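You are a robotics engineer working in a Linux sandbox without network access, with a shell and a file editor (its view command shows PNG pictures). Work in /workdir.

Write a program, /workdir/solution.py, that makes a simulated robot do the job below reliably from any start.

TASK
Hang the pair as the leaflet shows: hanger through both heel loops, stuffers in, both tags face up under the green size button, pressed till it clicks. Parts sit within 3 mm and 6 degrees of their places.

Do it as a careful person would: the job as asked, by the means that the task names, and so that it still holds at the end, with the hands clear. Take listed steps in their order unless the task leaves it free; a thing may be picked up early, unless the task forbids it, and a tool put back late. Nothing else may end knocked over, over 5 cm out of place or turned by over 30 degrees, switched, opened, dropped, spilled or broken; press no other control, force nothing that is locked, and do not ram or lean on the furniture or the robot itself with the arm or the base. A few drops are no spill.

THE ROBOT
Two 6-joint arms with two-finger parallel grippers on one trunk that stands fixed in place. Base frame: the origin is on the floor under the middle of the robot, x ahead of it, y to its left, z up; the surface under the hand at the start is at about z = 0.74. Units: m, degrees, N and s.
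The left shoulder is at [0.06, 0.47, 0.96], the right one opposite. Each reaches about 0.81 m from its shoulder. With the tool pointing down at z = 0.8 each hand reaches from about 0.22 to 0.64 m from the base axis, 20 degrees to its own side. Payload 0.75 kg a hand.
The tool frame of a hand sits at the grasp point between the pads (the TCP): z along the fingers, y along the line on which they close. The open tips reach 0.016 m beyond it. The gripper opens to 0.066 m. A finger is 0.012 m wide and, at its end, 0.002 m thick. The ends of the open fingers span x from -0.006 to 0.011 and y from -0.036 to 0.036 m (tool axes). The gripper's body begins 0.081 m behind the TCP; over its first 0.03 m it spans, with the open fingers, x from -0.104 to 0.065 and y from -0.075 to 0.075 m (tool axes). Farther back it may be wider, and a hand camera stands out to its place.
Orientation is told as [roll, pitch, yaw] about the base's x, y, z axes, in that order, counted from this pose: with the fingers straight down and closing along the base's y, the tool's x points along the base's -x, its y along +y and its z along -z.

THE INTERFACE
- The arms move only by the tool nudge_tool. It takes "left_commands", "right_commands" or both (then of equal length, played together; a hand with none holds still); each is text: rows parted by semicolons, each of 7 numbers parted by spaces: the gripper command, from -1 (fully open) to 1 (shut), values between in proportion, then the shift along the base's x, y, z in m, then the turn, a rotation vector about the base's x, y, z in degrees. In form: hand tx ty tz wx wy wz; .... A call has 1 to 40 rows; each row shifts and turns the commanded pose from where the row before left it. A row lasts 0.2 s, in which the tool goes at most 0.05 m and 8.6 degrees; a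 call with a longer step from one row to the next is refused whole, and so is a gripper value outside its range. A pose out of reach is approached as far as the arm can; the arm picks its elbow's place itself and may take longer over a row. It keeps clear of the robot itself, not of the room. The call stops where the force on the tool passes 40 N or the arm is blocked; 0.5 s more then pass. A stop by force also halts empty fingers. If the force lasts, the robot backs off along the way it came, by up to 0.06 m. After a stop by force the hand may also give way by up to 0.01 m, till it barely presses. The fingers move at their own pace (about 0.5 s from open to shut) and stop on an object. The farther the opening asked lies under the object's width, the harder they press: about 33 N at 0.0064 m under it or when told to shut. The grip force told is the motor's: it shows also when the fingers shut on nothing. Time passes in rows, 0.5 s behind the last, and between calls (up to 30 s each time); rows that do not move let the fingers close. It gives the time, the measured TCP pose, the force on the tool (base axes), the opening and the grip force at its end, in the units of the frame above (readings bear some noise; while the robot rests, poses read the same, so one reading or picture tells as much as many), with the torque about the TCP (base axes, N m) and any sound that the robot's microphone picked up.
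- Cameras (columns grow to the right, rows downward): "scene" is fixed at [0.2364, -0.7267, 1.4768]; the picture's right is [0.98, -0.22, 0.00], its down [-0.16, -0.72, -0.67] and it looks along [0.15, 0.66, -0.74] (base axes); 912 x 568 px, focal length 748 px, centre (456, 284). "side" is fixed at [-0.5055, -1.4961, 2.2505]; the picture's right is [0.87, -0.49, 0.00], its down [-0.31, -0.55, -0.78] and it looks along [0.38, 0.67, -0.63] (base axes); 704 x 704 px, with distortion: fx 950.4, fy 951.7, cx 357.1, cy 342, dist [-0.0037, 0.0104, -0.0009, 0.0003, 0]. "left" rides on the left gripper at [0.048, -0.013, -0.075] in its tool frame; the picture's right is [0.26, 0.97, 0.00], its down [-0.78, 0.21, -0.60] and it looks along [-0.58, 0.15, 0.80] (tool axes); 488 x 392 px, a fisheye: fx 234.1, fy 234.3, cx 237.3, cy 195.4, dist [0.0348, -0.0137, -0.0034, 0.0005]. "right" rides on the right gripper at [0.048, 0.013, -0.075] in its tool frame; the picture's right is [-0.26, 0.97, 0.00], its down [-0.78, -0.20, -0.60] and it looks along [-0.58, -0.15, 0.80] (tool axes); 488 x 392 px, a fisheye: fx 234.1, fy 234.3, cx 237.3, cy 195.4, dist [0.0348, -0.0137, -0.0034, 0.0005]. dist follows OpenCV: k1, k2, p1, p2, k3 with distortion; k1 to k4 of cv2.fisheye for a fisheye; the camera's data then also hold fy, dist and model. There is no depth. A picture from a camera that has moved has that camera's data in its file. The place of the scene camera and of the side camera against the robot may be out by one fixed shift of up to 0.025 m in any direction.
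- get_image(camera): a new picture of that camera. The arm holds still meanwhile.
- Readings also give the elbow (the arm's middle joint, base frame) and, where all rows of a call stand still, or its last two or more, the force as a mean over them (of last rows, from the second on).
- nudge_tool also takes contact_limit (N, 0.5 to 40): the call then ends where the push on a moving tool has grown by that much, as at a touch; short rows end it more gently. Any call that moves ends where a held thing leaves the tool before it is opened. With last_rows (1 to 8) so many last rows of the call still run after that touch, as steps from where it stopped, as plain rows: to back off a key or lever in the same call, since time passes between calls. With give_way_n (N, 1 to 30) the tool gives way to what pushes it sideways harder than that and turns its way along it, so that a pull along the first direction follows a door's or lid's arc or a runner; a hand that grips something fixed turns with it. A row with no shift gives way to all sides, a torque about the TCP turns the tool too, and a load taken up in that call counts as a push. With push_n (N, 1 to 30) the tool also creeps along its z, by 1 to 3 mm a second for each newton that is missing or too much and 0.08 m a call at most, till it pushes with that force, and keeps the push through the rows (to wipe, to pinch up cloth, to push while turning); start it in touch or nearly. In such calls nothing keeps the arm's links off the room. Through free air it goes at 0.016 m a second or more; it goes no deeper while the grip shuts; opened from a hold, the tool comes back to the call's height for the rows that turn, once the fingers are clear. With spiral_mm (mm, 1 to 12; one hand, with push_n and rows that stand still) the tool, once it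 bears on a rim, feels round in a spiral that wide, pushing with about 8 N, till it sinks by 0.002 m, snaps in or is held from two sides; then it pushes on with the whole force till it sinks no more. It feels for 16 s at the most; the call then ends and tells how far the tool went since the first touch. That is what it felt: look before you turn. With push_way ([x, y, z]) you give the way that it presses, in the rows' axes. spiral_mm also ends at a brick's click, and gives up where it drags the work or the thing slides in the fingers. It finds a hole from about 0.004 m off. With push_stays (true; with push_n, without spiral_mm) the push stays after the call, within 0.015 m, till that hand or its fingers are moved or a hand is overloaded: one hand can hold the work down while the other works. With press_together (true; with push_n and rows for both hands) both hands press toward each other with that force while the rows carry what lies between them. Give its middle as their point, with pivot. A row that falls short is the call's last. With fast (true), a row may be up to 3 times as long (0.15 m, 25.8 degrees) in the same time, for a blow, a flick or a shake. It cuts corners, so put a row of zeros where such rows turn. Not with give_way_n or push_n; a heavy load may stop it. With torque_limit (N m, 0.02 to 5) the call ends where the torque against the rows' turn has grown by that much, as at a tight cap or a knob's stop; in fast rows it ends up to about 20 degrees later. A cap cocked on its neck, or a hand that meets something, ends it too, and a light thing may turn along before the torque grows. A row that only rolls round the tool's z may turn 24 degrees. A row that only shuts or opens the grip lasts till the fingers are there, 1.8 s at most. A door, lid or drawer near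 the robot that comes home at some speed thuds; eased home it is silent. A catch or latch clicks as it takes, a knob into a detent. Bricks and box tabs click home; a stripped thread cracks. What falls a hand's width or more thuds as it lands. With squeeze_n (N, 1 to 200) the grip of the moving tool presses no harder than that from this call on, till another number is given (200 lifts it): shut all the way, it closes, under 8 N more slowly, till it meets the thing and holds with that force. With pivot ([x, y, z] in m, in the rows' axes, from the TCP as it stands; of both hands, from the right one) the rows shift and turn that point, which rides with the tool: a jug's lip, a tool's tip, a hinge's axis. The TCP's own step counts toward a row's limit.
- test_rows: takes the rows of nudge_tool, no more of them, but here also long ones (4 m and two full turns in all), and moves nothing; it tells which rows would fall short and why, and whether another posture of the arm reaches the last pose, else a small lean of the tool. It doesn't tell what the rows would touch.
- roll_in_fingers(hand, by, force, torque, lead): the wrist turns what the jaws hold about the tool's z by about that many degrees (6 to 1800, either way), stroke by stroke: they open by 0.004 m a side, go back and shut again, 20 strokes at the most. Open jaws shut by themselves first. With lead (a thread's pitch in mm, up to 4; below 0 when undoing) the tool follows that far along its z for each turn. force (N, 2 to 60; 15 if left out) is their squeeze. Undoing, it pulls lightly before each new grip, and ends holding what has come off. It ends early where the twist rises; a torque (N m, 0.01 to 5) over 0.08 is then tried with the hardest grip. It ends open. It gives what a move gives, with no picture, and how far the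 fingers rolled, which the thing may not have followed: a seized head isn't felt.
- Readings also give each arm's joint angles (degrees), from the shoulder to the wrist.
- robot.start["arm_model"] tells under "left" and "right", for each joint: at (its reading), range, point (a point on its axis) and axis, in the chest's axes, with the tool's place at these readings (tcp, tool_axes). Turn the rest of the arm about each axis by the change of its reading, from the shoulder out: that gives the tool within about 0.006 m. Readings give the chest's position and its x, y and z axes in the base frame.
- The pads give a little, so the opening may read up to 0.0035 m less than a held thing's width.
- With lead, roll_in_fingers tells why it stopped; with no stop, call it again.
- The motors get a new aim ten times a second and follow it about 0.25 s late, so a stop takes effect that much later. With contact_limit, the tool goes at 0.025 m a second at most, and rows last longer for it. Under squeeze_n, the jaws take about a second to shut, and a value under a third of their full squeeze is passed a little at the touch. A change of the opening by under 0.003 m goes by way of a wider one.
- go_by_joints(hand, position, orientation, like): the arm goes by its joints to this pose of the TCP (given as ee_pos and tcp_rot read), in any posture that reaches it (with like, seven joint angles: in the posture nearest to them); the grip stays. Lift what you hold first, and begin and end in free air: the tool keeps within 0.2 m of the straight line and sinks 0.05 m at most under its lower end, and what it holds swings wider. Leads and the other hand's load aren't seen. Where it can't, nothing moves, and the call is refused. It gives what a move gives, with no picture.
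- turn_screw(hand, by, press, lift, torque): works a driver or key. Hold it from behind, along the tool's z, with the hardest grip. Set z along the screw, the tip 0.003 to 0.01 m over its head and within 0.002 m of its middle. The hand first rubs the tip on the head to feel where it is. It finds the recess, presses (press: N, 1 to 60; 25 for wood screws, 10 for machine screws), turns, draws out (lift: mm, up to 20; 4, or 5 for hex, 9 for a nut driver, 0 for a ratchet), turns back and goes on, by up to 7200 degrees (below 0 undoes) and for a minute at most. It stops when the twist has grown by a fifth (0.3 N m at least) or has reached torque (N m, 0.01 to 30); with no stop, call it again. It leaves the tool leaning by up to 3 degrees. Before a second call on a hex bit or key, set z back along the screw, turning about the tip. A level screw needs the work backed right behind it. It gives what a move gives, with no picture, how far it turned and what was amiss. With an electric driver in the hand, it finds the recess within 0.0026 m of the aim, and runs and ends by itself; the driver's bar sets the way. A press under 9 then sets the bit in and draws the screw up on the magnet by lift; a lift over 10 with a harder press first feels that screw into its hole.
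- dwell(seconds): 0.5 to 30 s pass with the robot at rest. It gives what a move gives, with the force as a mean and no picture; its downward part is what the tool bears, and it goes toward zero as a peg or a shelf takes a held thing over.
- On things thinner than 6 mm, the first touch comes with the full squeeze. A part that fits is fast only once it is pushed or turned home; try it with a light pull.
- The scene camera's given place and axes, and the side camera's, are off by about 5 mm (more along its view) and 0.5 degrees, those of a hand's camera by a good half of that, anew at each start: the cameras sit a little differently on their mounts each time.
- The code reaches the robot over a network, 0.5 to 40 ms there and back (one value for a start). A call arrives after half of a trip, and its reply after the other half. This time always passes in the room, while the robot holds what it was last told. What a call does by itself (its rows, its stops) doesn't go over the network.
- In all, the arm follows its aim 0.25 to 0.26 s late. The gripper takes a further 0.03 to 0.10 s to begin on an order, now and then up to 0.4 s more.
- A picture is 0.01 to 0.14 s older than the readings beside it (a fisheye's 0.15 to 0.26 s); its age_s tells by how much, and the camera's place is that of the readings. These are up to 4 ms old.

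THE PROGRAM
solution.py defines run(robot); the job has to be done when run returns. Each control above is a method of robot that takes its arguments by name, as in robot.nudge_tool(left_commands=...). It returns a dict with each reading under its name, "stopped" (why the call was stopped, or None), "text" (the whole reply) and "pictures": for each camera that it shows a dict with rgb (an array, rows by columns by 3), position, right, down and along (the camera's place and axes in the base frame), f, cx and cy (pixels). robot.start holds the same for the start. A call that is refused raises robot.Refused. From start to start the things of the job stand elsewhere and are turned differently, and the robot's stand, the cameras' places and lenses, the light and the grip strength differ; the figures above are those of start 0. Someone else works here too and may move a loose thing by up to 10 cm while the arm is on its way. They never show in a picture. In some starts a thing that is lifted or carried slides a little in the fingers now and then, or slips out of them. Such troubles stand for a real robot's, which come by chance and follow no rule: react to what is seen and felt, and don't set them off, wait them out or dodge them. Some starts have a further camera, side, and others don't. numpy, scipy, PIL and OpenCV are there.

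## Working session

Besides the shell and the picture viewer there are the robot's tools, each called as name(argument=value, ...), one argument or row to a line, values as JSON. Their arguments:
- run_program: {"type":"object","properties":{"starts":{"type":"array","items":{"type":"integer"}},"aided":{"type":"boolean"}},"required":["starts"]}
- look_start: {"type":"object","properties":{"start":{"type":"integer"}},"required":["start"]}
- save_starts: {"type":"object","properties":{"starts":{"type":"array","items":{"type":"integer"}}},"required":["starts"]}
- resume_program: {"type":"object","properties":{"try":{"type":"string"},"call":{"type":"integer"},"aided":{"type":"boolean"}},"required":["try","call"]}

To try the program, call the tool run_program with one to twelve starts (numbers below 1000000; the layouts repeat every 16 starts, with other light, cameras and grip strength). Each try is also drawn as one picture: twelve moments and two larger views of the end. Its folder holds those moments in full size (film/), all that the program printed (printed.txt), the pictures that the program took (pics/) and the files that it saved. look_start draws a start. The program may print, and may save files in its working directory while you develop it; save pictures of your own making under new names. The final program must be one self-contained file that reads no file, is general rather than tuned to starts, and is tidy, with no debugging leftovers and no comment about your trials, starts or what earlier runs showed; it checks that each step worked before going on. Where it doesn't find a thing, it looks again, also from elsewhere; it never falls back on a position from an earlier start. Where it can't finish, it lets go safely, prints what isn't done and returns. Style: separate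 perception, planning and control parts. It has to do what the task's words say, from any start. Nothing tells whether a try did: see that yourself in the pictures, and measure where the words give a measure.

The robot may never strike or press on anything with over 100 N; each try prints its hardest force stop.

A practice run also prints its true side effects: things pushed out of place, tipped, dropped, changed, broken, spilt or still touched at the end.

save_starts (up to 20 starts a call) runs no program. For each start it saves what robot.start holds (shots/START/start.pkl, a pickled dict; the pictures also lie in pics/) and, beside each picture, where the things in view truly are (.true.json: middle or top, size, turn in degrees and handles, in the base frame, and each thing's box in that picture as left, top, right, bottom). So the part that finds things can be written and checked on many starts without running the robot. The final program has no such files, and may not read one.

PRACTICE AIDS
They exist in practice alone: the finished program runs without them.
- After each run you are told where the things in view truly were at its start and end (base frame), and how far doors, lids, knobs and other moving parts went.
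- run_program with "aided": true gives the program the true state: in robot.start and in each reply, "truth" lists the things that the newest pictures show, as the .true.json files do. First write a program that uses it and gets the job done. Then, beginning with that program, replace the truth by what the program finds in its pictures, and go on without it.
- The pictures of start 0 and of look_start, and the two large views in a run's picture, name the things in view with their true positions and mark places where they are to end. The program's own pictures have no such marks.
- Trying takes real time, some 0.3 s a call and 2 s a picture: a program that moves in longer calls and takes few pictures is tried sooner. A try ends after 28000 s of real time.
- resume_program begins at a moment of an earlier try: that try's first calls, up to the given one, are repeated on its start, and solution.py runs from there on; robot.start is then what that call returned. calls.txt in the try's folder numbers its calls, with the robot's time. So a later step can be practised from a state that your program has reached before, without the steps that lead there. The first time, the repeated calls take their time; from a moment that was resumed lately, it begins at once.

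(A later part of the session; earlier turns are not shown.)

```bash
cd /workdir; cat src/45_detect* src/50_eyes*
```

```text
# ======================================================================================
# Perception: finding things by their colours
# ======================================================================================

class Grid:
    """Square cells over the part of the table that the arms reach."""

    LOW, HIGH = np.array([0.1, -0.8]), np.array([0.9, 0.8])

    def __init__(self, cell):
        self.cell = cell
        self.shape = tuple(np.round((self.HIGH - self.LOW) / cell).astype(int))

    def centres(self, z):
        return level(self.LOW + (np.argwhere(np.ones(self.shape)) + 0.5) * self.cell, z)

    def index(self, points):
        cells = np.clip(((points[..., :2] - self.LOW) / self.cell).astype(int), 0, np.array(self.shape) - 1)
        return cells[..., 0], cells[..., 1]


SEARCH_GRID = Grid(4 * MM)


def label_materials(view, camera):
    """The likeliest material of each pixel, with the colours taken relative to the table's;
    'unknown' where a body of the view covers it."""
    picture = view.picture
    rows, columns = np.mgrid[1:picture.height:3, 1:picture.width:3]
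    pixels = np.c_[columns.ravel(), rows.ravel()]
    rays = picture.rays(pixels)
    depth, material = cast(rays, view.bodies, view.ground)
    covered = (material != MATERIAL["table"]) | ~picture.shows(pixels, 0)
    hits = apply(camera, rays * depth[:, None])
    ahead = ~covered & (np.abs(hits[:, 0] - 0.5) < 0.3) & (np.abs(hits[:, 1]) < 0.6)
    table = PALETTE_FEATURES[MATERIAL["table"]]
    sample = np.vstack([picture.features[rows, columns].reshape(-1, 3)[ahead], table])
    greenest = sample[sample[:, 1] <= np.percentile(sample[:, 1], 35)]
    shade = np.float32([0.55, 1, 1])
    features = (picture.features - np.median(greenest, axis=0) + table).reshape(-1, 3) * shade
    palette = PALETTE_FEATURES[:MATERIAL["unknown"]] * shade
    closeness = features @ palette.T - 0.5 * np.sum(palette ** 2, axis=1)
    labels = np.uint8(np.argmax(closeness, axis=1).reshape(picture.height, picture.width))
    covered = cv2.resize(np.float32(covered.reshape(rows.shape)), labels.shape[::-1])
    labels[covered > 0] = MATERIAL["unknown"]
    return labels


def seen_from_above(picture, camera, labels, z):
    """The labels of a picture laid on the level plane at that height."""
    points = apply(inverse(camera), SEARCH_GRID.centres(z))
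    pixels = picture.project(points)
    shown = picture.shows(pixels) & (points[:, 2] > 0.03)
    laid = np.full(len(points), MATERIAL["unknown"], np.uint8)
    laid[shown] = labels[tuple(np.int32(pixels[shown, ::-1] + 0.5).T)]
    return laid.reshape(SEARCH_GRID.shape)


def colour_spots(picture, camera, labels, kind, most):
    """Places on the table where a patch of the kind's colours and size stands out."""
    size = np.ptp(kind.mesh.vertices, axis=0)
    z = TABLE_Z + 0.6 * size[2]
    laid = seen_from_above(picture, camera, labels, z)
    mask = np.float32(np.isin(laid, [MATERIAL[colour] for colour in kind.colours]))
    blur = 0.4 * math.sqrt(size[0] * size[1]) / SEARCH_GRID.cell
    response = cv2.GaussianBlur(mask, (0, 0), blur) - cv2.GaussianBlur(mask, (0, 0), 2.5 * blur)
    peaks = (response == cv2.dilate(response, np.ones((int(3 * blur) | 1,) * 2))) & (response > 0.08)
    spots = SEARCH_GRID.centres(TABLE_Z)[peaks.ravel()]
    spots = spots[np.argsort(-response[peaks])]
    return spots[(spots[:, 0] > DECK_EDGE - 0.02) & (spots[:, 0] < 0.8)][:most]


def fit_at_spot(view, camera, kind, mesh, spot):
    """The best fit of a mesh standing on the table near a spot, turned any way; None if hidden."""
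    turns = math.ceil(kind.period * mesh.radius / max(0.025, 0.2 * mesh.radius))
    sigma = sigmas((5 + 0.15 * mesh.radius / MM,) * 2 + (1,), (0.5, 0.5, 0.5 * kind.period / turns / DEG))
    spread = spread_about(frame(mesh.centre), sigma) + 1e-12 * np.eye(6)
    fits = []
    for yaw in np.arange(turns) * kind.period / turns:
        guess = inverse(camera) @ flat(*spot, yaw) @ flat(*-mesh.centre[:2])
        fits.append(EdgeFit(view, mesh, guess, spread, kind.roughness).search())
    fits.sort(key=lambda fit: -fit.score)
    return max((fit.refine() for fit in fits[:4]), key=lambda fit: fit.merit)


class TableMap:
    """Which cells of the table have been seen bare, and which always behind something strange."""

    TALLEST = 0.3

    def __init__(self):
        self.bare = np.zeros(SEARCH_GRID.shape, bool)
        self.strange = np.zeros(SEARCH_GRID.shape, bool)

    def add(self, picture, camera, labels):
        laid = seen_from_above(picture, camera, labels, TABLE_Z)
        bare = np.isin(laid, [MATERIAL[name] for name in ("table", "green", "lit green")])
        self.bare |= cv2.erode(np.uint8(bare), np.ones((3, 3))) > 0
        self.strange |= ~bare & (laid != MATERIAL["unknown"])

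    def support(self):
        """The cells that belong to the table's top."""
        _, patches, stats, _ = cv2.connectedComponentsWithStats(np.uint8(self.bare))
        cells = np.argwhere(patches == 1 + np.argmax(stats[1:, cv2.CC_STAT_AREA]))
        return cv2.fillConvexPoly(np.zeros(self.bare.shape, np.uint8), cv2.convexHull(cells[:, ::-1]), 1) > 0

    def heights(self):
        """A cautious height for whatever else stands on the table or behind it."""
        beyond_edge = np.maximum.accumulate(self.support(), axis=0)
        blocked = cv2.morphologyEx(np.uint8(self.strange & ~self.bare & beyond_edge), cv2.MORPH_OPEN, np.ones((5, 5)))
        _, patches, stats, _ = cv2.connectedComponentsWithStats(blocked)
        tall = np.minimum(self.TALLEST, 2 * SEARCH_GRID.cell * np.sqrt(stats[:, cv2.CC_STAT_AREA]))
        return TABLE_Z + np.where(patches > 0, tall[patches], 0)


# ======================================================================================
# Perception: keeping the estimate up to date
# ======================================================================================

TABLE = flat(0, 0, TABLE_Z)


@dataclass
class Sighting:
    """A fit, with how it bears on the belief and the noise that comes on top of it."""
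    fit: EdgeFit
    rows: np.ndarray
    noise: np.ndarray

    @property
    def good(self):
        return self.fit.merit > GOOD_MATCH and self.fit.surprise < 30

    @property
    def hidden(self):
        return self.fit.count < EdgeFit.FEWEST

    @property
    def refuted(self):
        """Whether much of the thing should show, and does not."""
        return not self.hidden and self.fit.score + 1.2 / math.sqrt(self.fit.count + 1) < 0.33


class Scene:
    """All that is known of the robot and the things."""

    def __init__(self, start):
        self.belief = Belief()
        self.tools = {hand: Tool(self.belief, hand, start) for hand in HANDS}
        self.cameras = {hand: tool.camera for hand, tool in self.tools.items()}
        for name, data in start["pictures"].items():
            if name not in HANDS:
                self.cameras[name] = Frame(self.belief, Picture(data).told_pose, sigmas(14, 0.6))
        kinds = [JIG, REST, LEFT_SHOE, RIGHT_SHOE, HANGER, KRAFT_TAG, BARCODE_TAG, STUFFER, STUFFER, BUTTON]
        self.things = [Thing(self.belief, kind) for kind in kinds + OTHER_BUTTONS]
        for kind, pose in ON_REST.items():
            self.one(kind).reset(pose, sigmas((1.5, 1.5, 0.3), (0.3, 0.3, 2)), self.one(REST))
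        self.table = TableMap()
        self.pictures = {}

    def one(self, kind):
        return self.all(kind)[0]

    def all(self, kind):
        return [thing for thing in self.things if thing.kind is kind]

    def robot_bodies(self, camera):
        """The robot's own parts that may hide something from a camera, in the room's frame."""
        bodies = [(DECK, np.eye(4))]
        for hand, tool in self.tools.items():
            bodies += [(mesh, tool.pose @ pose) for mesh, pose in tool.fingers(FINGER_MASKS)]
            if hand != camera:
                elbow, wrist, axes, _ = tool.linkage.chain(tool.joints.readings + tool.joints.offsets)
                limbs = [tube(np.array(ends) / MM, 50, "unknown", axes[1])
                         for ends in ((tool.linkage.shoulder - 0.12 * UP, tool.linkage.shoulder),
                                      (tool.linkage.shoulder, elbow), (elbow, wrist))]
                bodies += [(HAND, tool.pose), (Mesh(limbs), np.eye(4))]
        return bodies

    def view(self, camera, without=()):
        picture, into = self.pictures[camera], inverse(self.cameras[camera].pose)
        bodies = [(thing.kind.mesh, thing.pose) for thing in self.things if thing.found and thing not in without]
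        return View(picture, into @ TABLE, [(mesh, into @ pose) for mesh, pose in bodies + self.robot_bodies(camera)])

    def match(self, camera, view, item, mesh, roughness, leeway=0.0):
        """Fits a frame's mesh to a picture, starting from the estimate."""
        eye = self.cameras[camera]
        rows, guess = item.rows_from(eye), inverse(eye.pose) @ item.pose
        reach = np.linalg.norm(apply(guess, mesh.centre))
        noise = spread_about(frame(mesh.centre), np.repeat([0.5 * roughness + 0.001 * reach,
                                                            0.4 * roughness / mesh.radius + 0.1 * DEG], 3))
        return Sighting(best_fit(view, mesh, guess, self.belief.spread(rows) + noise + leeway, roughness), rows, noise)

    def accept(self, sighting):
        if sighting.good:
            self.belief.observe(sighting.rows, sighting.fit.information, sighting.fit.pull, sighting.noise)
        return sighting

    def sight(self, camera, thing, may_have_moved=False):
        """Corrects the estimate by what a camera's last picture shows of a thing."""
        view, kind = self.view(camera, [thing]), thing.kind
        steady = self.match(camera, view, thing, kind.mesh, kind.roughness)
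        if may_have_moved and not steady.hidden or steady.refuted and thing.kind is not JIG:
            moved = self.match(camera, view, thing, kind.mesh, kind.roughness, thing.leeway())
            gain = moved.fit.merit - steady.fit.merit
            if moved.good and (gain > 0.04 or gain > -0.01 and steady.fit.surprise > 16):
                thing.loosen(thing.leeway())
                return self.accept(moved)
        return self.accept(steady)

    def sight_fingers(self, hand):
        """Finds where the camera sits on its hand from the outline of the open fingers."""
        tool = self.tools[hand]
        mesh = Mesh([mesh.placed(pose) for mesh, pose in tool.fingers(FINGERS)])
        backdrop = frame((0, 0, 0.3), rot_x(math.pi) @ rot_y(0.3))
        view = View(self.pictures[hand], backdrop, [])
        tool.finger_fits += self.accept(self.match(hand, view, tool, mesh, 0.15 * MM)).good

    def take_in(self, camera, picture, watched=()):
        """Corrects the estimate by a new picture.  Returns the sighting of each thing tried;
        the watched things are those that may have moved."""
        self.pictures[camera] = picture
        if camera in HANDS:
            tool = self.tools[camera]
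            if tool.finger_fits < 5 and not self.load_of(tool) and tool.gap > 0.015:
                self.sight_fingers(camera)
        into = inverse(self.cameras[camera].pose)

        def size(thing):
            """How large the thing looks; zero if it is out of the picture."""
            middle = apply(into, thing.middle)
            angle = thing.kind.mesh.radius / np.linalg.norm(middle)
            return angle * (middle[2] > 0 and picture.shows(picture.project(middle[None]), -angle * picture.focal[0])[0])

        least = 0.06 if camera in HANDS else 0.0
        things = [thing for thing in self.things if thing.found and (thing in watched or size(thing) > least)]
        things.sort(key=lambda thing: (not thing.held, thing in watched, -size(thing)))
        return {thing: self.sight(camera, thing, thing in watched) for thing in things}

    def weigh_side(self, camera, shoe):
        """Adds what a picture tells of whether a shoe is the left one, and names both shoes anew."""
        view = self.view(camera, [shoe])
        left, right = (self.match(camera, view, shoe, kind.mesh, kind.roughness, 0.1 * shoe.leeway()).fit
                       for kind in SHOES)
        if max(left.merit, right.merit) > GOOD_MATCH:
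            shoe.leftness += (left.score - right.score) * min(left.count, right.count)
        shoes = sorted(self.all(LEFT_SHOE) + self.all(RIGHT_SHOE), key=lambda thing: -thing.leftness)
        for thing, kind in zip(shoes, SHOES):
            thing.kind = kind

    def load_of(self, tool):
        return next((thing for thing in self.things if thing.parent is tool), None)

    def riders(self, thing):
        """The things that lie on this one, directly or on each other."""
        direct = [other for other in self.things if other.parent is thing]
        return direct + [rider for other in direct for rider in self.riders(other)]

    def lose(self, thing):
        """The thing's pose is no longer known; what was held is taken to lie under the hand."""
        if thing.held:
            thing.reset(flat(*thing.pose[:2, 3], TABLE_Z, yaw_of(thing.pose)), np.zeros(6))
        for lost in [thing] + self.riders(thing):
            lost.found = False

    def refind_load(self, tool):
        """Looks for a held thing that has swung about the line between the fingertips."""
        thing = self.load_of(tool)
        view, pivot, local = self.view(tool.hand, [thing]), frame(FINGERTIP), thing.local
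        trials = []
        for angle in np.arange(-60, 61, 10) * DEG:
            thing.local = pivot @ frame((0, 0, 0), rot_y(angle)) @ inverse(pivot) @ local
            fit = self.match(tool.hand, view, thing, thing.kind.mesh, thing.kind.roughness, 3 * thing.leeway()).fit
            trials.append((fit.merit, tool.camera.local @ fit.pose))
        merit, best = max(trials, key=lambda trial: trial[0])
        thing.local = best if merit > GOOD_MATCH else local
        thing.loosen(thing.leeway() * (merit > GOOD_MATCH))
        return merit > GOOD_MATCH and self.sight(tool.hand, thing).good

    def discover(self, thing, cameras):
        """Looks for a thing anywhere on the table in the last pictures of these cameras."""
        self.lose(thing)
        mesh = Mesh([part.kind.mesh.placed(inverse(thing.pose) @ part.pose)
                     for part in [thing] + self.riders(thing)])
        best = None
        for name in cameras:
            picture, camera = self.pictures[name], self.cameras[name].pose
            view = self.view(name)
            for spot in colour_spots(picture, camera, label_materials(view, camera), thing.kind, 3):
                fit = fit_at_spot(view, camera, thing.kind, mesh, spot)
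                pose = camera @ fit.pose
                if fit.merit > (best[0] if best else GOOD_MATCH) and self.has_room(mesh, pose):
                    best = fit.merit, name, pose
                if best and best[0] > SURE_MATCH:
                    break
            if best and best[0] > SURE_MATCH:
                break
        if not best:
            return False
        _, name, pose = best
        thing.reset(inverse(self.cameras[name].pose) @ pose, sigmas(3, 3), self.cameras[name])
        thing.attach(None)
        self.set_on_table(thing)
        for found in [thing] + self.riders(thing):
            found.found = True
        for name in [name] + [other for other in cameras if other != name]:
            for found in [thing] + self.riders(thing):
                self.sight(name, found)
        return True

    def has_room(self, mesh, pose):
        """Whether no other thing stands in the middle of this place."""
        middle = apply(pose, mesh.centre)
        for other in self.things:
            corners = other.kind.mesh.vertices[:, :2]
            inside = apply(inverse(other.pose), middle)[:2]
            if other.found and not other.held and np.all((inside > corners.min(0)) & (inside < corners.max(0))):
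                return False
        return True

    def set_on_table(self, thing):
        """Takes in that the thing stands level on the table."""
        pose = thing.pose
        twist = inverse(pose) @ flat(*pose[:2, 3], TABLE_Z, yaw_of(pose))
        information = np.diag([0, 0, 1, 1, 1, 0] / sigmas(0.2, 0.15) ** 2)
        thing.loosen(np.diag(sigmas(1, 0.5) ** 2))
        self.belief.observe(thing.rows(), information, information @ np.r_[twist[:3, 3], rotvec(twist[:3, :3])],
                            np.zeros((6, 6)))

    def map_table(self, camera):
        picture, pose = self.pictures[camera], self.cameras[camera].pose
        self.table.add(picture, pose, label_materials(self.view(camera), pose))
```

```bash
cd /workdir; cat src/60_plan*
```

```text
# ======================================================================================
# Planning: room for the hand
# ======================================================================================

FINE_GRID = Grid(2 * MM)
FINGER_POINTS = FINGERS[1].surface(3.5 * MM)
HAND_POINTS = HAND.surface(13 * MM)


def finger_points(gap):
    """Points all over both fingers, in the tool frame."""
    one = FINGER_POINTS + (0, gap / 2, 0)
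    return np.vstack([one, one * (1, -1, 1)])


def apply_each(poses, points):
    return points @ poses[..., :3, :3].swapaxes(-1, -2) + poses[..., None, :3, 3]


class Obstacles:
    """A height map of bodies, given as (kind, pose), and of a scene's unknown things and the
    deck; grown by a few margins."""

    MARGINS = np.array([0, 2, 4, 8, 14, 22]) * MM

    def __init__(self, bodies, scene=None):
        heights = np.zeros(FINE_GRID.shape, np.float32)
        if scene:
            others = scene.table.heights()
            others[SEARCH_GRID.centres(0)[:, 0].reshape(others.shape) < DECK_EDGE] = DECK_TOP
            heights = cv2.resize(np.float32(np.where(others > TABLE_Z, others, 0)), FINE_GRID.shape[::-1],
                                 interpolation=cv2.INTER_NEAREST)
        for kind, pose in bodies:
            points = apply(pose, kind.skin)
            np.maximum.at(heights, FINE_GRID.index(points), np.float32(points[:, 2]))
        self.layers = []
        for margin in self.MARGINS:
            disc = cv2.getStructuringElement(cv2.MORPH_ELLIPSE, (2 * round(margin / FINE_GRID.cell) + 1,) * 2)
            self.layers.append(cv2.dilate(heights, disc) + margin)

    def room(self, points):
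        """The widest margin that each set of points keeps from the obstacles; negative if none."""
        cells = FINE_GRID.index(points)
        room = np.full(points.shape[:-2], -MM)
        for margin, layer in zip(self.MARGINS, self.layers):
            room = np.where(np.all(points[..., 2] > layer[cells], axis=-1), margin, room)
        return room

    def hand_cost(self, poses, gap):
        """What the tightness of a hand at these poses costs; infinite where it would touch."""
        body, fingers = apply_each(poses, HAND_POINTS), apply_each(poses, finger_points(gap))
        tips = finger_points(gap)[:, 2] > 0
        rooms = [np.minimum(self.room(body), body[..., 2].min(axis=-1) - TABLE_Z),
                 self.room(fingers[..., ~tips, :]), self.room(fingers[..., tips, :])]
        costs = [(np.inf, 14, 5, 1.5, 0.2, 0), (np.inf, 4, 1.5, 0.3, 0, 0), (3, 1, 0.4, 0.1, 0, 0)]
        total = np.where(fingers[..., 2].min(axis=-1) > TABLE_Z - 1.5 * MM, 0.0, np.inf)
        for room, cost in zip(rooms, costs):
            total = total + np.r_[np.inf, cost][np.searchsorted(self.MARGINS, room + 1e-9)]
        return total


def standing_bodies(scene, without=()):
    """The things that stand about; a lost one counts where it was last seen."""
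    return [(thing.kind, thing.pose) for thing in scene.things if not thing.held and thing not in without]


# ======================================================================================
# Planning: paths, as joint readings for each row of a call
# ======================================================================================

def eased(twist, step):
    """Shares of a move, slow at both ends, in rows of about that length at most."""
    length = max(np.linalg.norm(twist[:3]) / step, np.linalg.norm(twist[3:]) / min(7 * DEG, 10 * step))
    even = np.linspace(0, 1, max(2, math.ceil(1.3 * length + 1)))[1:]
    return even - 0.5 * np.sin(2 * math.pi * even) / (2 * math.pi)


def straight_path(tool, start, end, step):
    twist = twist_between(start, end)
    return tool.readings_for(np.array([twisted(start, share * twist) for share in eased(twist, step)]))


def swing_path(tool, first, last, step):
    """All joints turn evenly."""
    speed = tool.linkage.jacobian((first + last) / 2) * (last - first)
    twist = np.r_[np.linalg.norm(speed[:3], axis=1), np.abs(speed[3:]).sum(axis=1) * 0.8]
    return first + eased(twist, step)[:, None] * (last - first)


def free_path(scene, tool, end, step=0.03):
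    """Up, across and down to a pose, as low as keeps the hand and its load clear; None if no
    height does."""
    obstacles, load = Obstacles(standing_bodies(scene), scene), scene.load_of(tool)
    points = np.vstack([HAND_POINTS, finger_points(tool.gap)] + ([apply(load.local, load.kind.hull)] if load else []))
    ends = tool.pose, end
    for height in min(pose[2, 3] for pose in ends) + np.arange(0, 0.36, 0.02):
        first, last = (np.clip(tool.readings_for(raised(pose, max(0, height - pose[2, 3]))),
                               JOINT_LOW - 6 * DEG, JOINT_HIGH + 3 * DEG) for pose in ends)
        across = swing_path(tool, first, last, step)
        poses = np.array([tool.pose_at(row) for row in [first, *swing_path(tool, first, last, 0.015)]])
        cloud = apply_each(poses, points)
        if obstacles.room(cloud).min() >= Obstacles.MARGINS[-1] and cloud[..., 2].min() > TABLE_Z + 0.015:
            legs = [(ends[0], poses[0]), (poses[-1], end)]
            up, down = (straight_path(tool, a, b, 0.7 * step)[:None if np.abs(a - b).max() > MM else 0] for a, b in legs)
            return np.vstack([up, across, down])
    return None


def parking_pose(tool):
    """Folded over the deck, out of the other arm's way and of the cameras' sight."""
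    return tool.pose_at(np.array([-80 * tool.linkage.side, -25, 122, 0, 83, 0]) * DEG)


def lookout_pose(tool, spot, height=0.2):
    """A pose from which the hand's camera sees a spot of the table, or None."""
    away = spot[:2] - tool.linkage.shoulder[:2]
    heading = math.atan2(away[1], away[0])
    for pitch, back in itertools.product((0, -15, -30), (0.05, 0.1, 0.15, 0.2, 0.25)):
        pose = frame((*(spot[:2] - back * unit(away)), TABLE_Z + height),
                     rot_z(heading) @ rot_y(pitch * DEG) @ TOOL_DOWN)
        if joint_room(tool.readings_for(pose)) > 5 * DEG and back >= -0.004 * pitch:
            return pose
    return None


# ======================================================================================
# Planning: grasps
# ======================================================================================

@dataclass
class Grasp:
    """The tool's pose in a part's frame, the part's width there and how wide to open for it."""
    pose: np.ndarray
    width: float
    opening: float
    cost: float


def pinch(x, z, heading, pitch, roll, width, spare, cost=0.0):
    """A grasp with the middle of the fingertips at (x, 0, z) in the part's frame; in millimetres
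    and degrees.  A negative pitch leans the hand toward its camera."""
    turn = rot_z(heading * DEG) @ rot_x(roll * DEG) @ rot_y(pitch * DEG) @ TOOL_DOWN
    pose = frame(np.array([x, 0, z]) * MM - turn @ FINGERTIP, turn)
    return Grasp(pose, width * MM, min(FULL_GAP, (width + 2 * spare) * MM),
                 cost + (pitch / 25) ** 2 + (roll / 6) ** 2)


def shows_point(grasp, point):
    """Whether a point of the part (millimetres) lies within the hand camera's picture."""
    seen = apply(inverse(grasp.pose), np.array(point) * MM) - (0.048, 0, -0.075)
    return -100 * DEG < math.atan2(seen[0], seen[2]) < 2 * DEG


def grasps_of(kind):
    pitches, headings = range(-45, 41, 5), range(0, 360, 15)

    def sine(degrees):
        return abs(math.sin(degrees * DEG))

    if kind is HANGER:
        return [pinch(-28.1, 7 + 4 * sine(pitch), heading, pitch, 0, 6.8, 7, 0.5 * sine(heading) ** 2)
                for heading in headings for pitch in pitches]
    if kind is BUTTON:
        return [pinch(0, 6 + 3 * sine(pitch), heading, pitch, 0, 18.6, 7) for heading in headings for pitch in pitches]
    if kind is STUFFER:
        return [pinch(0, 52, heading, pitch, roll, 39.6 if heading % 180 else 30.8, 5, 0.5 * bool(heading % 180))
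                for heading in (0, 90, 180, 270) for pitch in pitches for roll in (-8, 0, 8)]
    if kind in SHOES:
        grasps = [pinch(x, z, heading, pitch, roll, 58, 8, (64 - x) / 20 + (z - 48) / 5)
                  for x, z in ((48, 48), (56, 48), (64, 48), (40, 55), (52, 55))
                  for heading in (0, 180) for pitch in range(-60, 36, 5) for roll in range(-15, 16, 5)]
        for grasp in grasps:
            grasp.cost += 0 if shows_point(grasp, (0, 0, 72)) else 2.5
        return [grasp for grasp in grasps if apply(grasp.pose, [0, 0, -0.015])[0] < 0.071]
    return [pinch(-36, -3 - 20 * sine(roll), heading, pitch, roll, 40, 4, abs(roll) / 4)
            for heading in (0, 180) for pitch in pitches for roll in (-8, -4, 0, 4, 8)]


GRASPS = {kind: grasps_of(kind) for kind in (HANGER, STUFFER, BUTTON) + SHOES + TAGS}


def reach_cost(tool, poses):
    """What nearness to the joints' limits costs at these tool poses; infinite beyond them.
    A nearly straight elbow makes the hand unsteady."""
    readings = tool.readings_for(poses)
    room, bend = joint_room(readings), readings[..., 2] - JOINT_LOW[2]
    cost = 3 * np.maximum(1 - room / (14 * DEG), 0) ** 2 + 7 * np.maximum(1 - bend / (50 * DEG), 0) ** 2
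    return np.where(room > 0, cost, np.inf)


def standing_cost(tool, kind, poses, obstacles, wanted=True):
    """For each (wanted) grasp of a kind, the cost of holding the part at the worst of these poses."""
    grasps = GRASPS[kind]
    hands = np.array(poses)[:, None] @ np.array([grasp.pose for grasp in grasps])
    lifted = hands.copy()
    lifted[..., 2, 3] += 0.03
    cost = np.where(wanted, np.maximum(reach_cost(tool, hands), reach_cost(tool, lifted)).max(axis=0), np.inf)
    openings = np.array([grasp.opening for grasp in grasps])
    for opening in np.unique(openings):
        chosen = np.isfinite(cost) & (openings == opening)
        if chosen.any():
            cost[chosen] += obstacles.hand_cost(hands[:, chosen], opening).max(axis=0)
    return cost


def picking_cost(tool, kind, pose, obstacles):
    return standing_cost(tool, kind, [pose], obstacles) + [grasp.cost for grasp in GRASPS[kind]]


# ======================================================================================
# Planning: where the parts go, and how they get there
# ======================================================================================

@dataclass
class Goal:
    """A part's place on a base (None for the room), and the shifts from it, in the base's axes,
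    by way of which the part comes in."""
    base: Thing
    local: np.ndarray
    approach: np.ndarray = field(default_factory=lambda: np.array([(0, 0, 20), (0, 0, 4)]) * MM)

    @property
    def pose(self):
        return self.local if self.base is None else self.base.pose @ self.local

    def off(self, shift):
        """The pose moved by a shift in the base's axes."""
        return shifted(self.pose, shift if self.base is None else self.base.pose[:3, :3] @ shift)

    def track(self):
        """The poses that the part passes at its lowest."""
        entry = self.approach[0] * (1, 1, 0)
        return [self.off(share * entry) for share in ((1, 0.5, 0) if entry.any() else (0,))]

    def variants(self, kind):
        """The same place with the part turned in each way that makes no difference."""
        count = min(24, round(2 * math.pi / kind.period))
        return [Goal(self.base, self.local @ flat(0, 0, 0, 2 * math.pi * k / count), self.approach)
                for k in range(count)]

    def shifts_left(self, thing):
        """The shifts that a thing has yet to pass; fewer if it already is on the way in."""
        offset = apply(self.local, (inverse(self.pose) @ thing.pose)[:3, 3]) - self.local[:3, 3]
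        entry = self.approach[1]
        aside = offset - entry * np.clip(offset @ entry / (entry @ entry), 0, 1)
        if self.base is None or np.linalg.norm(aside) > 8 * MM or max(self.miss(thing)[1:]) > 25 * DEG:
            return self.approach
        return self.approach[-1:] if np.linalg.norm(offset) < 8 * MM else self.approach[1:]

    def offset(self, thing):
        """Where a thing's middle is, from where it should be."""
        return thing.middle - apply(self.pose, thing.kind.mesh.centre)

    def miss(self, thing):
        """How far a thing is from the place: its middle's distance, its turn and its tilt."""
        error = inverse(self.pose) @ thing.pose
        return np.linalg.norm(self.offset(thing)), abs(wrap(yaw_of(error), thing.kind.period)), tilt_of(error)


@dataclass(eq=False)
class Step:
    """A step of the leaflet: a kind of part, its place on the jig, the step that it rests on."""
    kind: Kind
    on_jig: np.ndarray
    base: "Step"
    approach: list
    thing: Thing = None

    def planned_goal(self, scene):
        return Goal(scene.one(JIG), self.on_jig, np.array(self.approach) * MM)

    def goal(self, scene):
        """The place as it follows from where the base truly lies.  The hanger has play on its
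        pins; the tags keep square to the jig."""
        if self.base is None:
            return self.planned_goal(scene)
        base, local = self.base.thing, inverse(self.base.on_jig) @ self.on_jig
        if base.kind is HANGER:
            local = local @ flat(0, 0, 0, -yaw_of(inverse(scene.one(JIG).pose) @ base.pose))
        return Goal(base, local, np.array(self.approach) * MM)


def leaflet_steps():
    def from_above(*heights):
        return [(0, 0, height) for height in heights]

    hanger = Step(HANGER, place(0, 0, 70), None, from_above(36, 14))
    shoes = [Step(kind, place(18, 43 * side, 0), None,
                  [(-1, 36 * side, 30), (-1, 29 * side, 2.5), (-1, 14 * side, 2.5), (0, 0, 2.5)])
             for kind, side in zip(SHOES, (1, -1))]
    stuffers = [Step(STUFFER, shoe.on_jig @ place(47.5, 0, 22.5), shoe, from_above(76, 56, 9)) for shoe in shoes]
    return [hanger, *shoes, *stuffers,
            Step(KRAFT_TAG, place(-28.1, 0, 74, -90), hanger, from_above(38, 17)),
            Step(BARCODE_TAG, place(-28.1, 0, 75, 90), hanger, from_above(38, 16)),
            Step(BUTTON, place(-28.1, 0, 76), hanger, from_above(36, 15))]


@dataclass
class Carry:
    """One pick and place."""
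    thing: Thing
    tool: Tool
    grasp: Grasp
    goal: Goal
    cost: float
    final: bool = True


class Planner:
    """Chooses the next carry toward a step, minding the steps still to come."""

    EASY, RELAY = 7.0, 4.0

    def __init__(self, scene, steps):
        self.scene, self.steps = scene, steps

    def candidates(self, step):
        """The things that could serve for a step."""
        if step.thing:
            return [step.thing]
        return [thing for thing in self.scene.all(step.kind) if all(other.thing is not thing for other in self.steps)]

    def is_loose(self, thing):
        return not thing.held and thing.kind is not JIG and all(step.thing is not thing for step in self.steps)

    def loose_things(self):
        return [thing for thing in self.scene.things if thing.found and thing.kind in GRASPS and self.is_loose(thing)]

    def open_steps(self):
        return [step for step in self.steps if step.thing is None]

    def zones(self, steps):
        return [(step.kind, pose) for step in steps for pose in step.planned_goal(self.scene).track()]

    def obstacles(self, without, extra=()):
        without = without + [rider for thing in without if thing for rider in self.scene.riders(thing)]
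        return Obstacles(standing_bodies(self.scene, without) + list(extra), self.scene)

    def obstacles_at(self, step):
        """What will stand about when the time of that step has come."""
        earlier = [other for other in self.steps[:self.steps.index(step)] if other.thing is None]
        return self.obstacles(self.loose_things() + [step.thing],
                              [(other.kind, other.planned_goal(self.scene).pose) for other in earlier])

    def direct(self, thing, start, goal, obstacles, goal_obstacles):
        """The cheapest way for one hand to take a part from a pose to a goal, or None."""
        best, kind = None, thing.kind
        for tool in self.scene.tools.values():
            picking = picking_cost(tool, kind, start, obstacles)
            for variant in goal.variants(kind):
                wanted = picking < (best.cost if best else np.inf)
                costs = picking + standing_cost(tool, kind, variant.track(), goal_obstacles, wanted)
                index = np.argmin(costs)
                cost = costs[index] + 0.1 * abs(wrap(yaw_of(variant.pose) - yaw_of(start)))
                if cost < (best.cost if best else np.inf):
                    best = Carry(thing, tool, GRASPS[kind][index], variant, cost)
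        return best

    def free_places(self, thing, obstacles):
        """Poses where a part can wait: well clear of everything, and a tag on a pedestal."""
        scene, kind = self.scene, thing.kind
        if kind in TAGS:
            middle = flat(*kind.mesh.centre[:2])
            poses = np.array([scene.one(REST).pose @ ON_REST[tag] @ middle @ place(0, 0, 0, turn) @ inverse(middle)
                              for tag in TAGS for turn in range(0, 360, 15)])
            return poses[obstacles.room(apply_each(poses, kind.hull) + 4.3 * MM * UP) >= 4 * MM]
        taken = (obstacles.layers[0][::2, ::2] > 0) | ~scene.table.support()
        room = cv2.distanceTransform(np.uint8(~taken), cv2.DIST_L2, 5) * SEARCH_GRID.cell
        poses = np.array([flat(x, y, TABLE_Z, yaw) for x in np.arange(0.26, 0.66, 0.035)
                          for y in np.arange(-0.6, 0.6, 0.035) for yaw in np.arange(0, kind.period - 1e-9, 20 * DEG)])
        outline = cv2.convexHull(np.float32(kind.hull[:, :2]))[:, 0]
        points = np.vstack([level(outline, 0), kind.hull[::25]])
        return poses[room[SEARCH_GRID.index(apply_each(poses, points))].min(axis=1) > 0.03]

    def relay(self, thing, step, waits):
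        """The first leg of the cheapest way to a step's place by a free place, or None.  A thing
        that waits there keeps out of the way of the steps before its own."""
        kind, start, goal = thing.kind, thing.pose, step.planned_goal(self.scene)
        now, then = self.obstacles([thing]), self.obstacles_at(step)
        meanwhile = self.obstacles([thing], self.zones(self.open_steps())) if waits else now
        places = self.free_places(thing, meanwhile)
        hands = np.array([grasp.pose for grasp in GRASPS[kind]])
        own = np.array([grasp.cost for grasp in GRASPS[kind]])

        def estimate(tool, costs):
            """For each place, the cost of the best grasp that also reaches it."""
            usable = np.argsort(costs)[:np.isfinite(costs).sum()]
            usable = usable[np.unique(np.geomspace(1, len(usable) + 1e-6, 50).astype(int)) - 1] if len(usable) else usable
            return (reach_cost(tool, places[:, None] @ hands[usable]) + costs[usable]).min(axis=1, initial=np.inf)

        tools = self.scene.tools.values()
        first = np.min([estimate(tool, picking_cost(tool, kind, start, now)) for tool in tools], 0)
        second = np.min([estimate(tool, own + standing_cost(tool, kind, variant.track(), then))
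                         for tool in tools for variant in goal.variants(kind)[:2]], 0)
        detour = sum(np.linalg.norm(places[:, :2, 3] - end[:2, 3], axis=1) for end in (start, goal.pose))
        bounds, best = first + second + detour, None
        for index in np.argsort(bounds)[:20]:
            if bounds[index] >= (best.cost - 0.5 if best else np.inf):
                break
            leg = self.direct(thing, start, Goal(None, places[index]), now, now)
            onward = leg and self.direct(thing, leg.goal.pose, goal, meanwhile if waits else then, then)
            if onward and leg.cost + onward.cost + detour[index] < (best.cost if best else np.inf):
                best = Carry(thing, leg.tool, leg.grasp, leg.goal, leg.cost + onward.cost + detour[index], False)
        return best

    def placing_cost(self, thing, poses):
        """What it costs to bring a held thing to each of these poses, as it sits in the fingers."""
        hands = np.array(poses) @ inverse(thing.local)
        return reach_cost(thing.parent, hands) + self.obstacles([]).hand_cost(hands, thing.parent.gap + 0.01)

    def resting_place(self, thing):
        """The handiest free place for putting down a held thing, or None."""
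        places = self.free_places(thing, self.obstacles([]))
        costs = (reach_cost(thing.parent, places @ inverse(thing.local))
                 + 5 * np.linalg.norm(places[:, :3, 3] - thing.pose[:3, 3], axis=1))
        places, costs = (array[np.argsort(costs)[:60]] for array in (places, costs))
        costs = costs + self.placing_cost(thing, places) if len(places) else costs
        return Goal(None, places[np.argmin(costs)]) if np.isfinite(costs).any() else None

    def ease_of_picking(self, thing, obstacles):
        return min(picking_cost(tool, thing.kind, thing.pose, obstacles).min() for tool in self.scene.tools.values())

    def crowding(self, thing):
        """The loose neighbour that makes a thing hard to pick up, if there is one."""
        cost = self.ease_of_picking(thing, self.obstacles([thing]))
        for other in self.loose_things() if cost > self.EASY else ():
            if other is not thing and np.linalg.norm(other.middle - thing.middle) < 0.2:
                if self.ease_of_picking(thing, self.obstacles([thing, other])) < cost - 6:
                    return other
        return None

    def in_the_way(self, thing, step):
        """A loose thing that lies where the step's part must go, or that it would hem in."""
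        goal = step.planned_goal(self.scene)
        zone = Obstacles(self.zones([step]))
        for other in self.loose_things():
            if other is thing or np.linalg.norm(other.middle - apply(goal.pose, step.kind.mesh.centre)) > 0.25:
                continue
            if step.kind in SHOES and zone.room(apply(other.pose, other.kind.hull)) < 14 * MM:
                return other
            hemmed = self.ease_of_picking(other, self.obstacles([other, thing], [(step.kind, goal.pose)]))
            if hemmed > self.EASY and hemmed > self.ease_of_picking(other, self.obstacles([other, thing])) + 6:
                return other
        return None

    def put_aside(self, thing, depth=2):
        """The carry that takes a thing, or first what hems it in, out of the way."""
        neighbour = depth and self.crowding(thing)
        carry = neighbour and self.put_aside(neighbour, depth - 1)
        return carry or self.relay(thing, [step for step in self.open_steps() if step.kind is thing.kind][-1], True)

    def next_carry(self, step):
        """The next carry toward a step; None if there is no way."""
        options = []
        for thing in self.candidates(step):
            obstacles = self.obstacles([thing])
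            carry = self.direct(thing, thing.pose, step.goal(self.scene), obstacles, obstacles)
            options.append((carry.cost if carry else np.inf, thing, carry))
        cost, thing, carry = min(options, key=lambda option: option[0])
        blocker = None if step.thing else self.in_the_way(thing, step) or self.crowding(thing)
        aside = blocker and self.put_aside(blocker)
        if aside or cost < self.EASY or step.thing:
            return aside or carry
        relay = self.relay(thing, step, False)
        return relay if relay and relay.cost + self.RELAY < cost else carry
```

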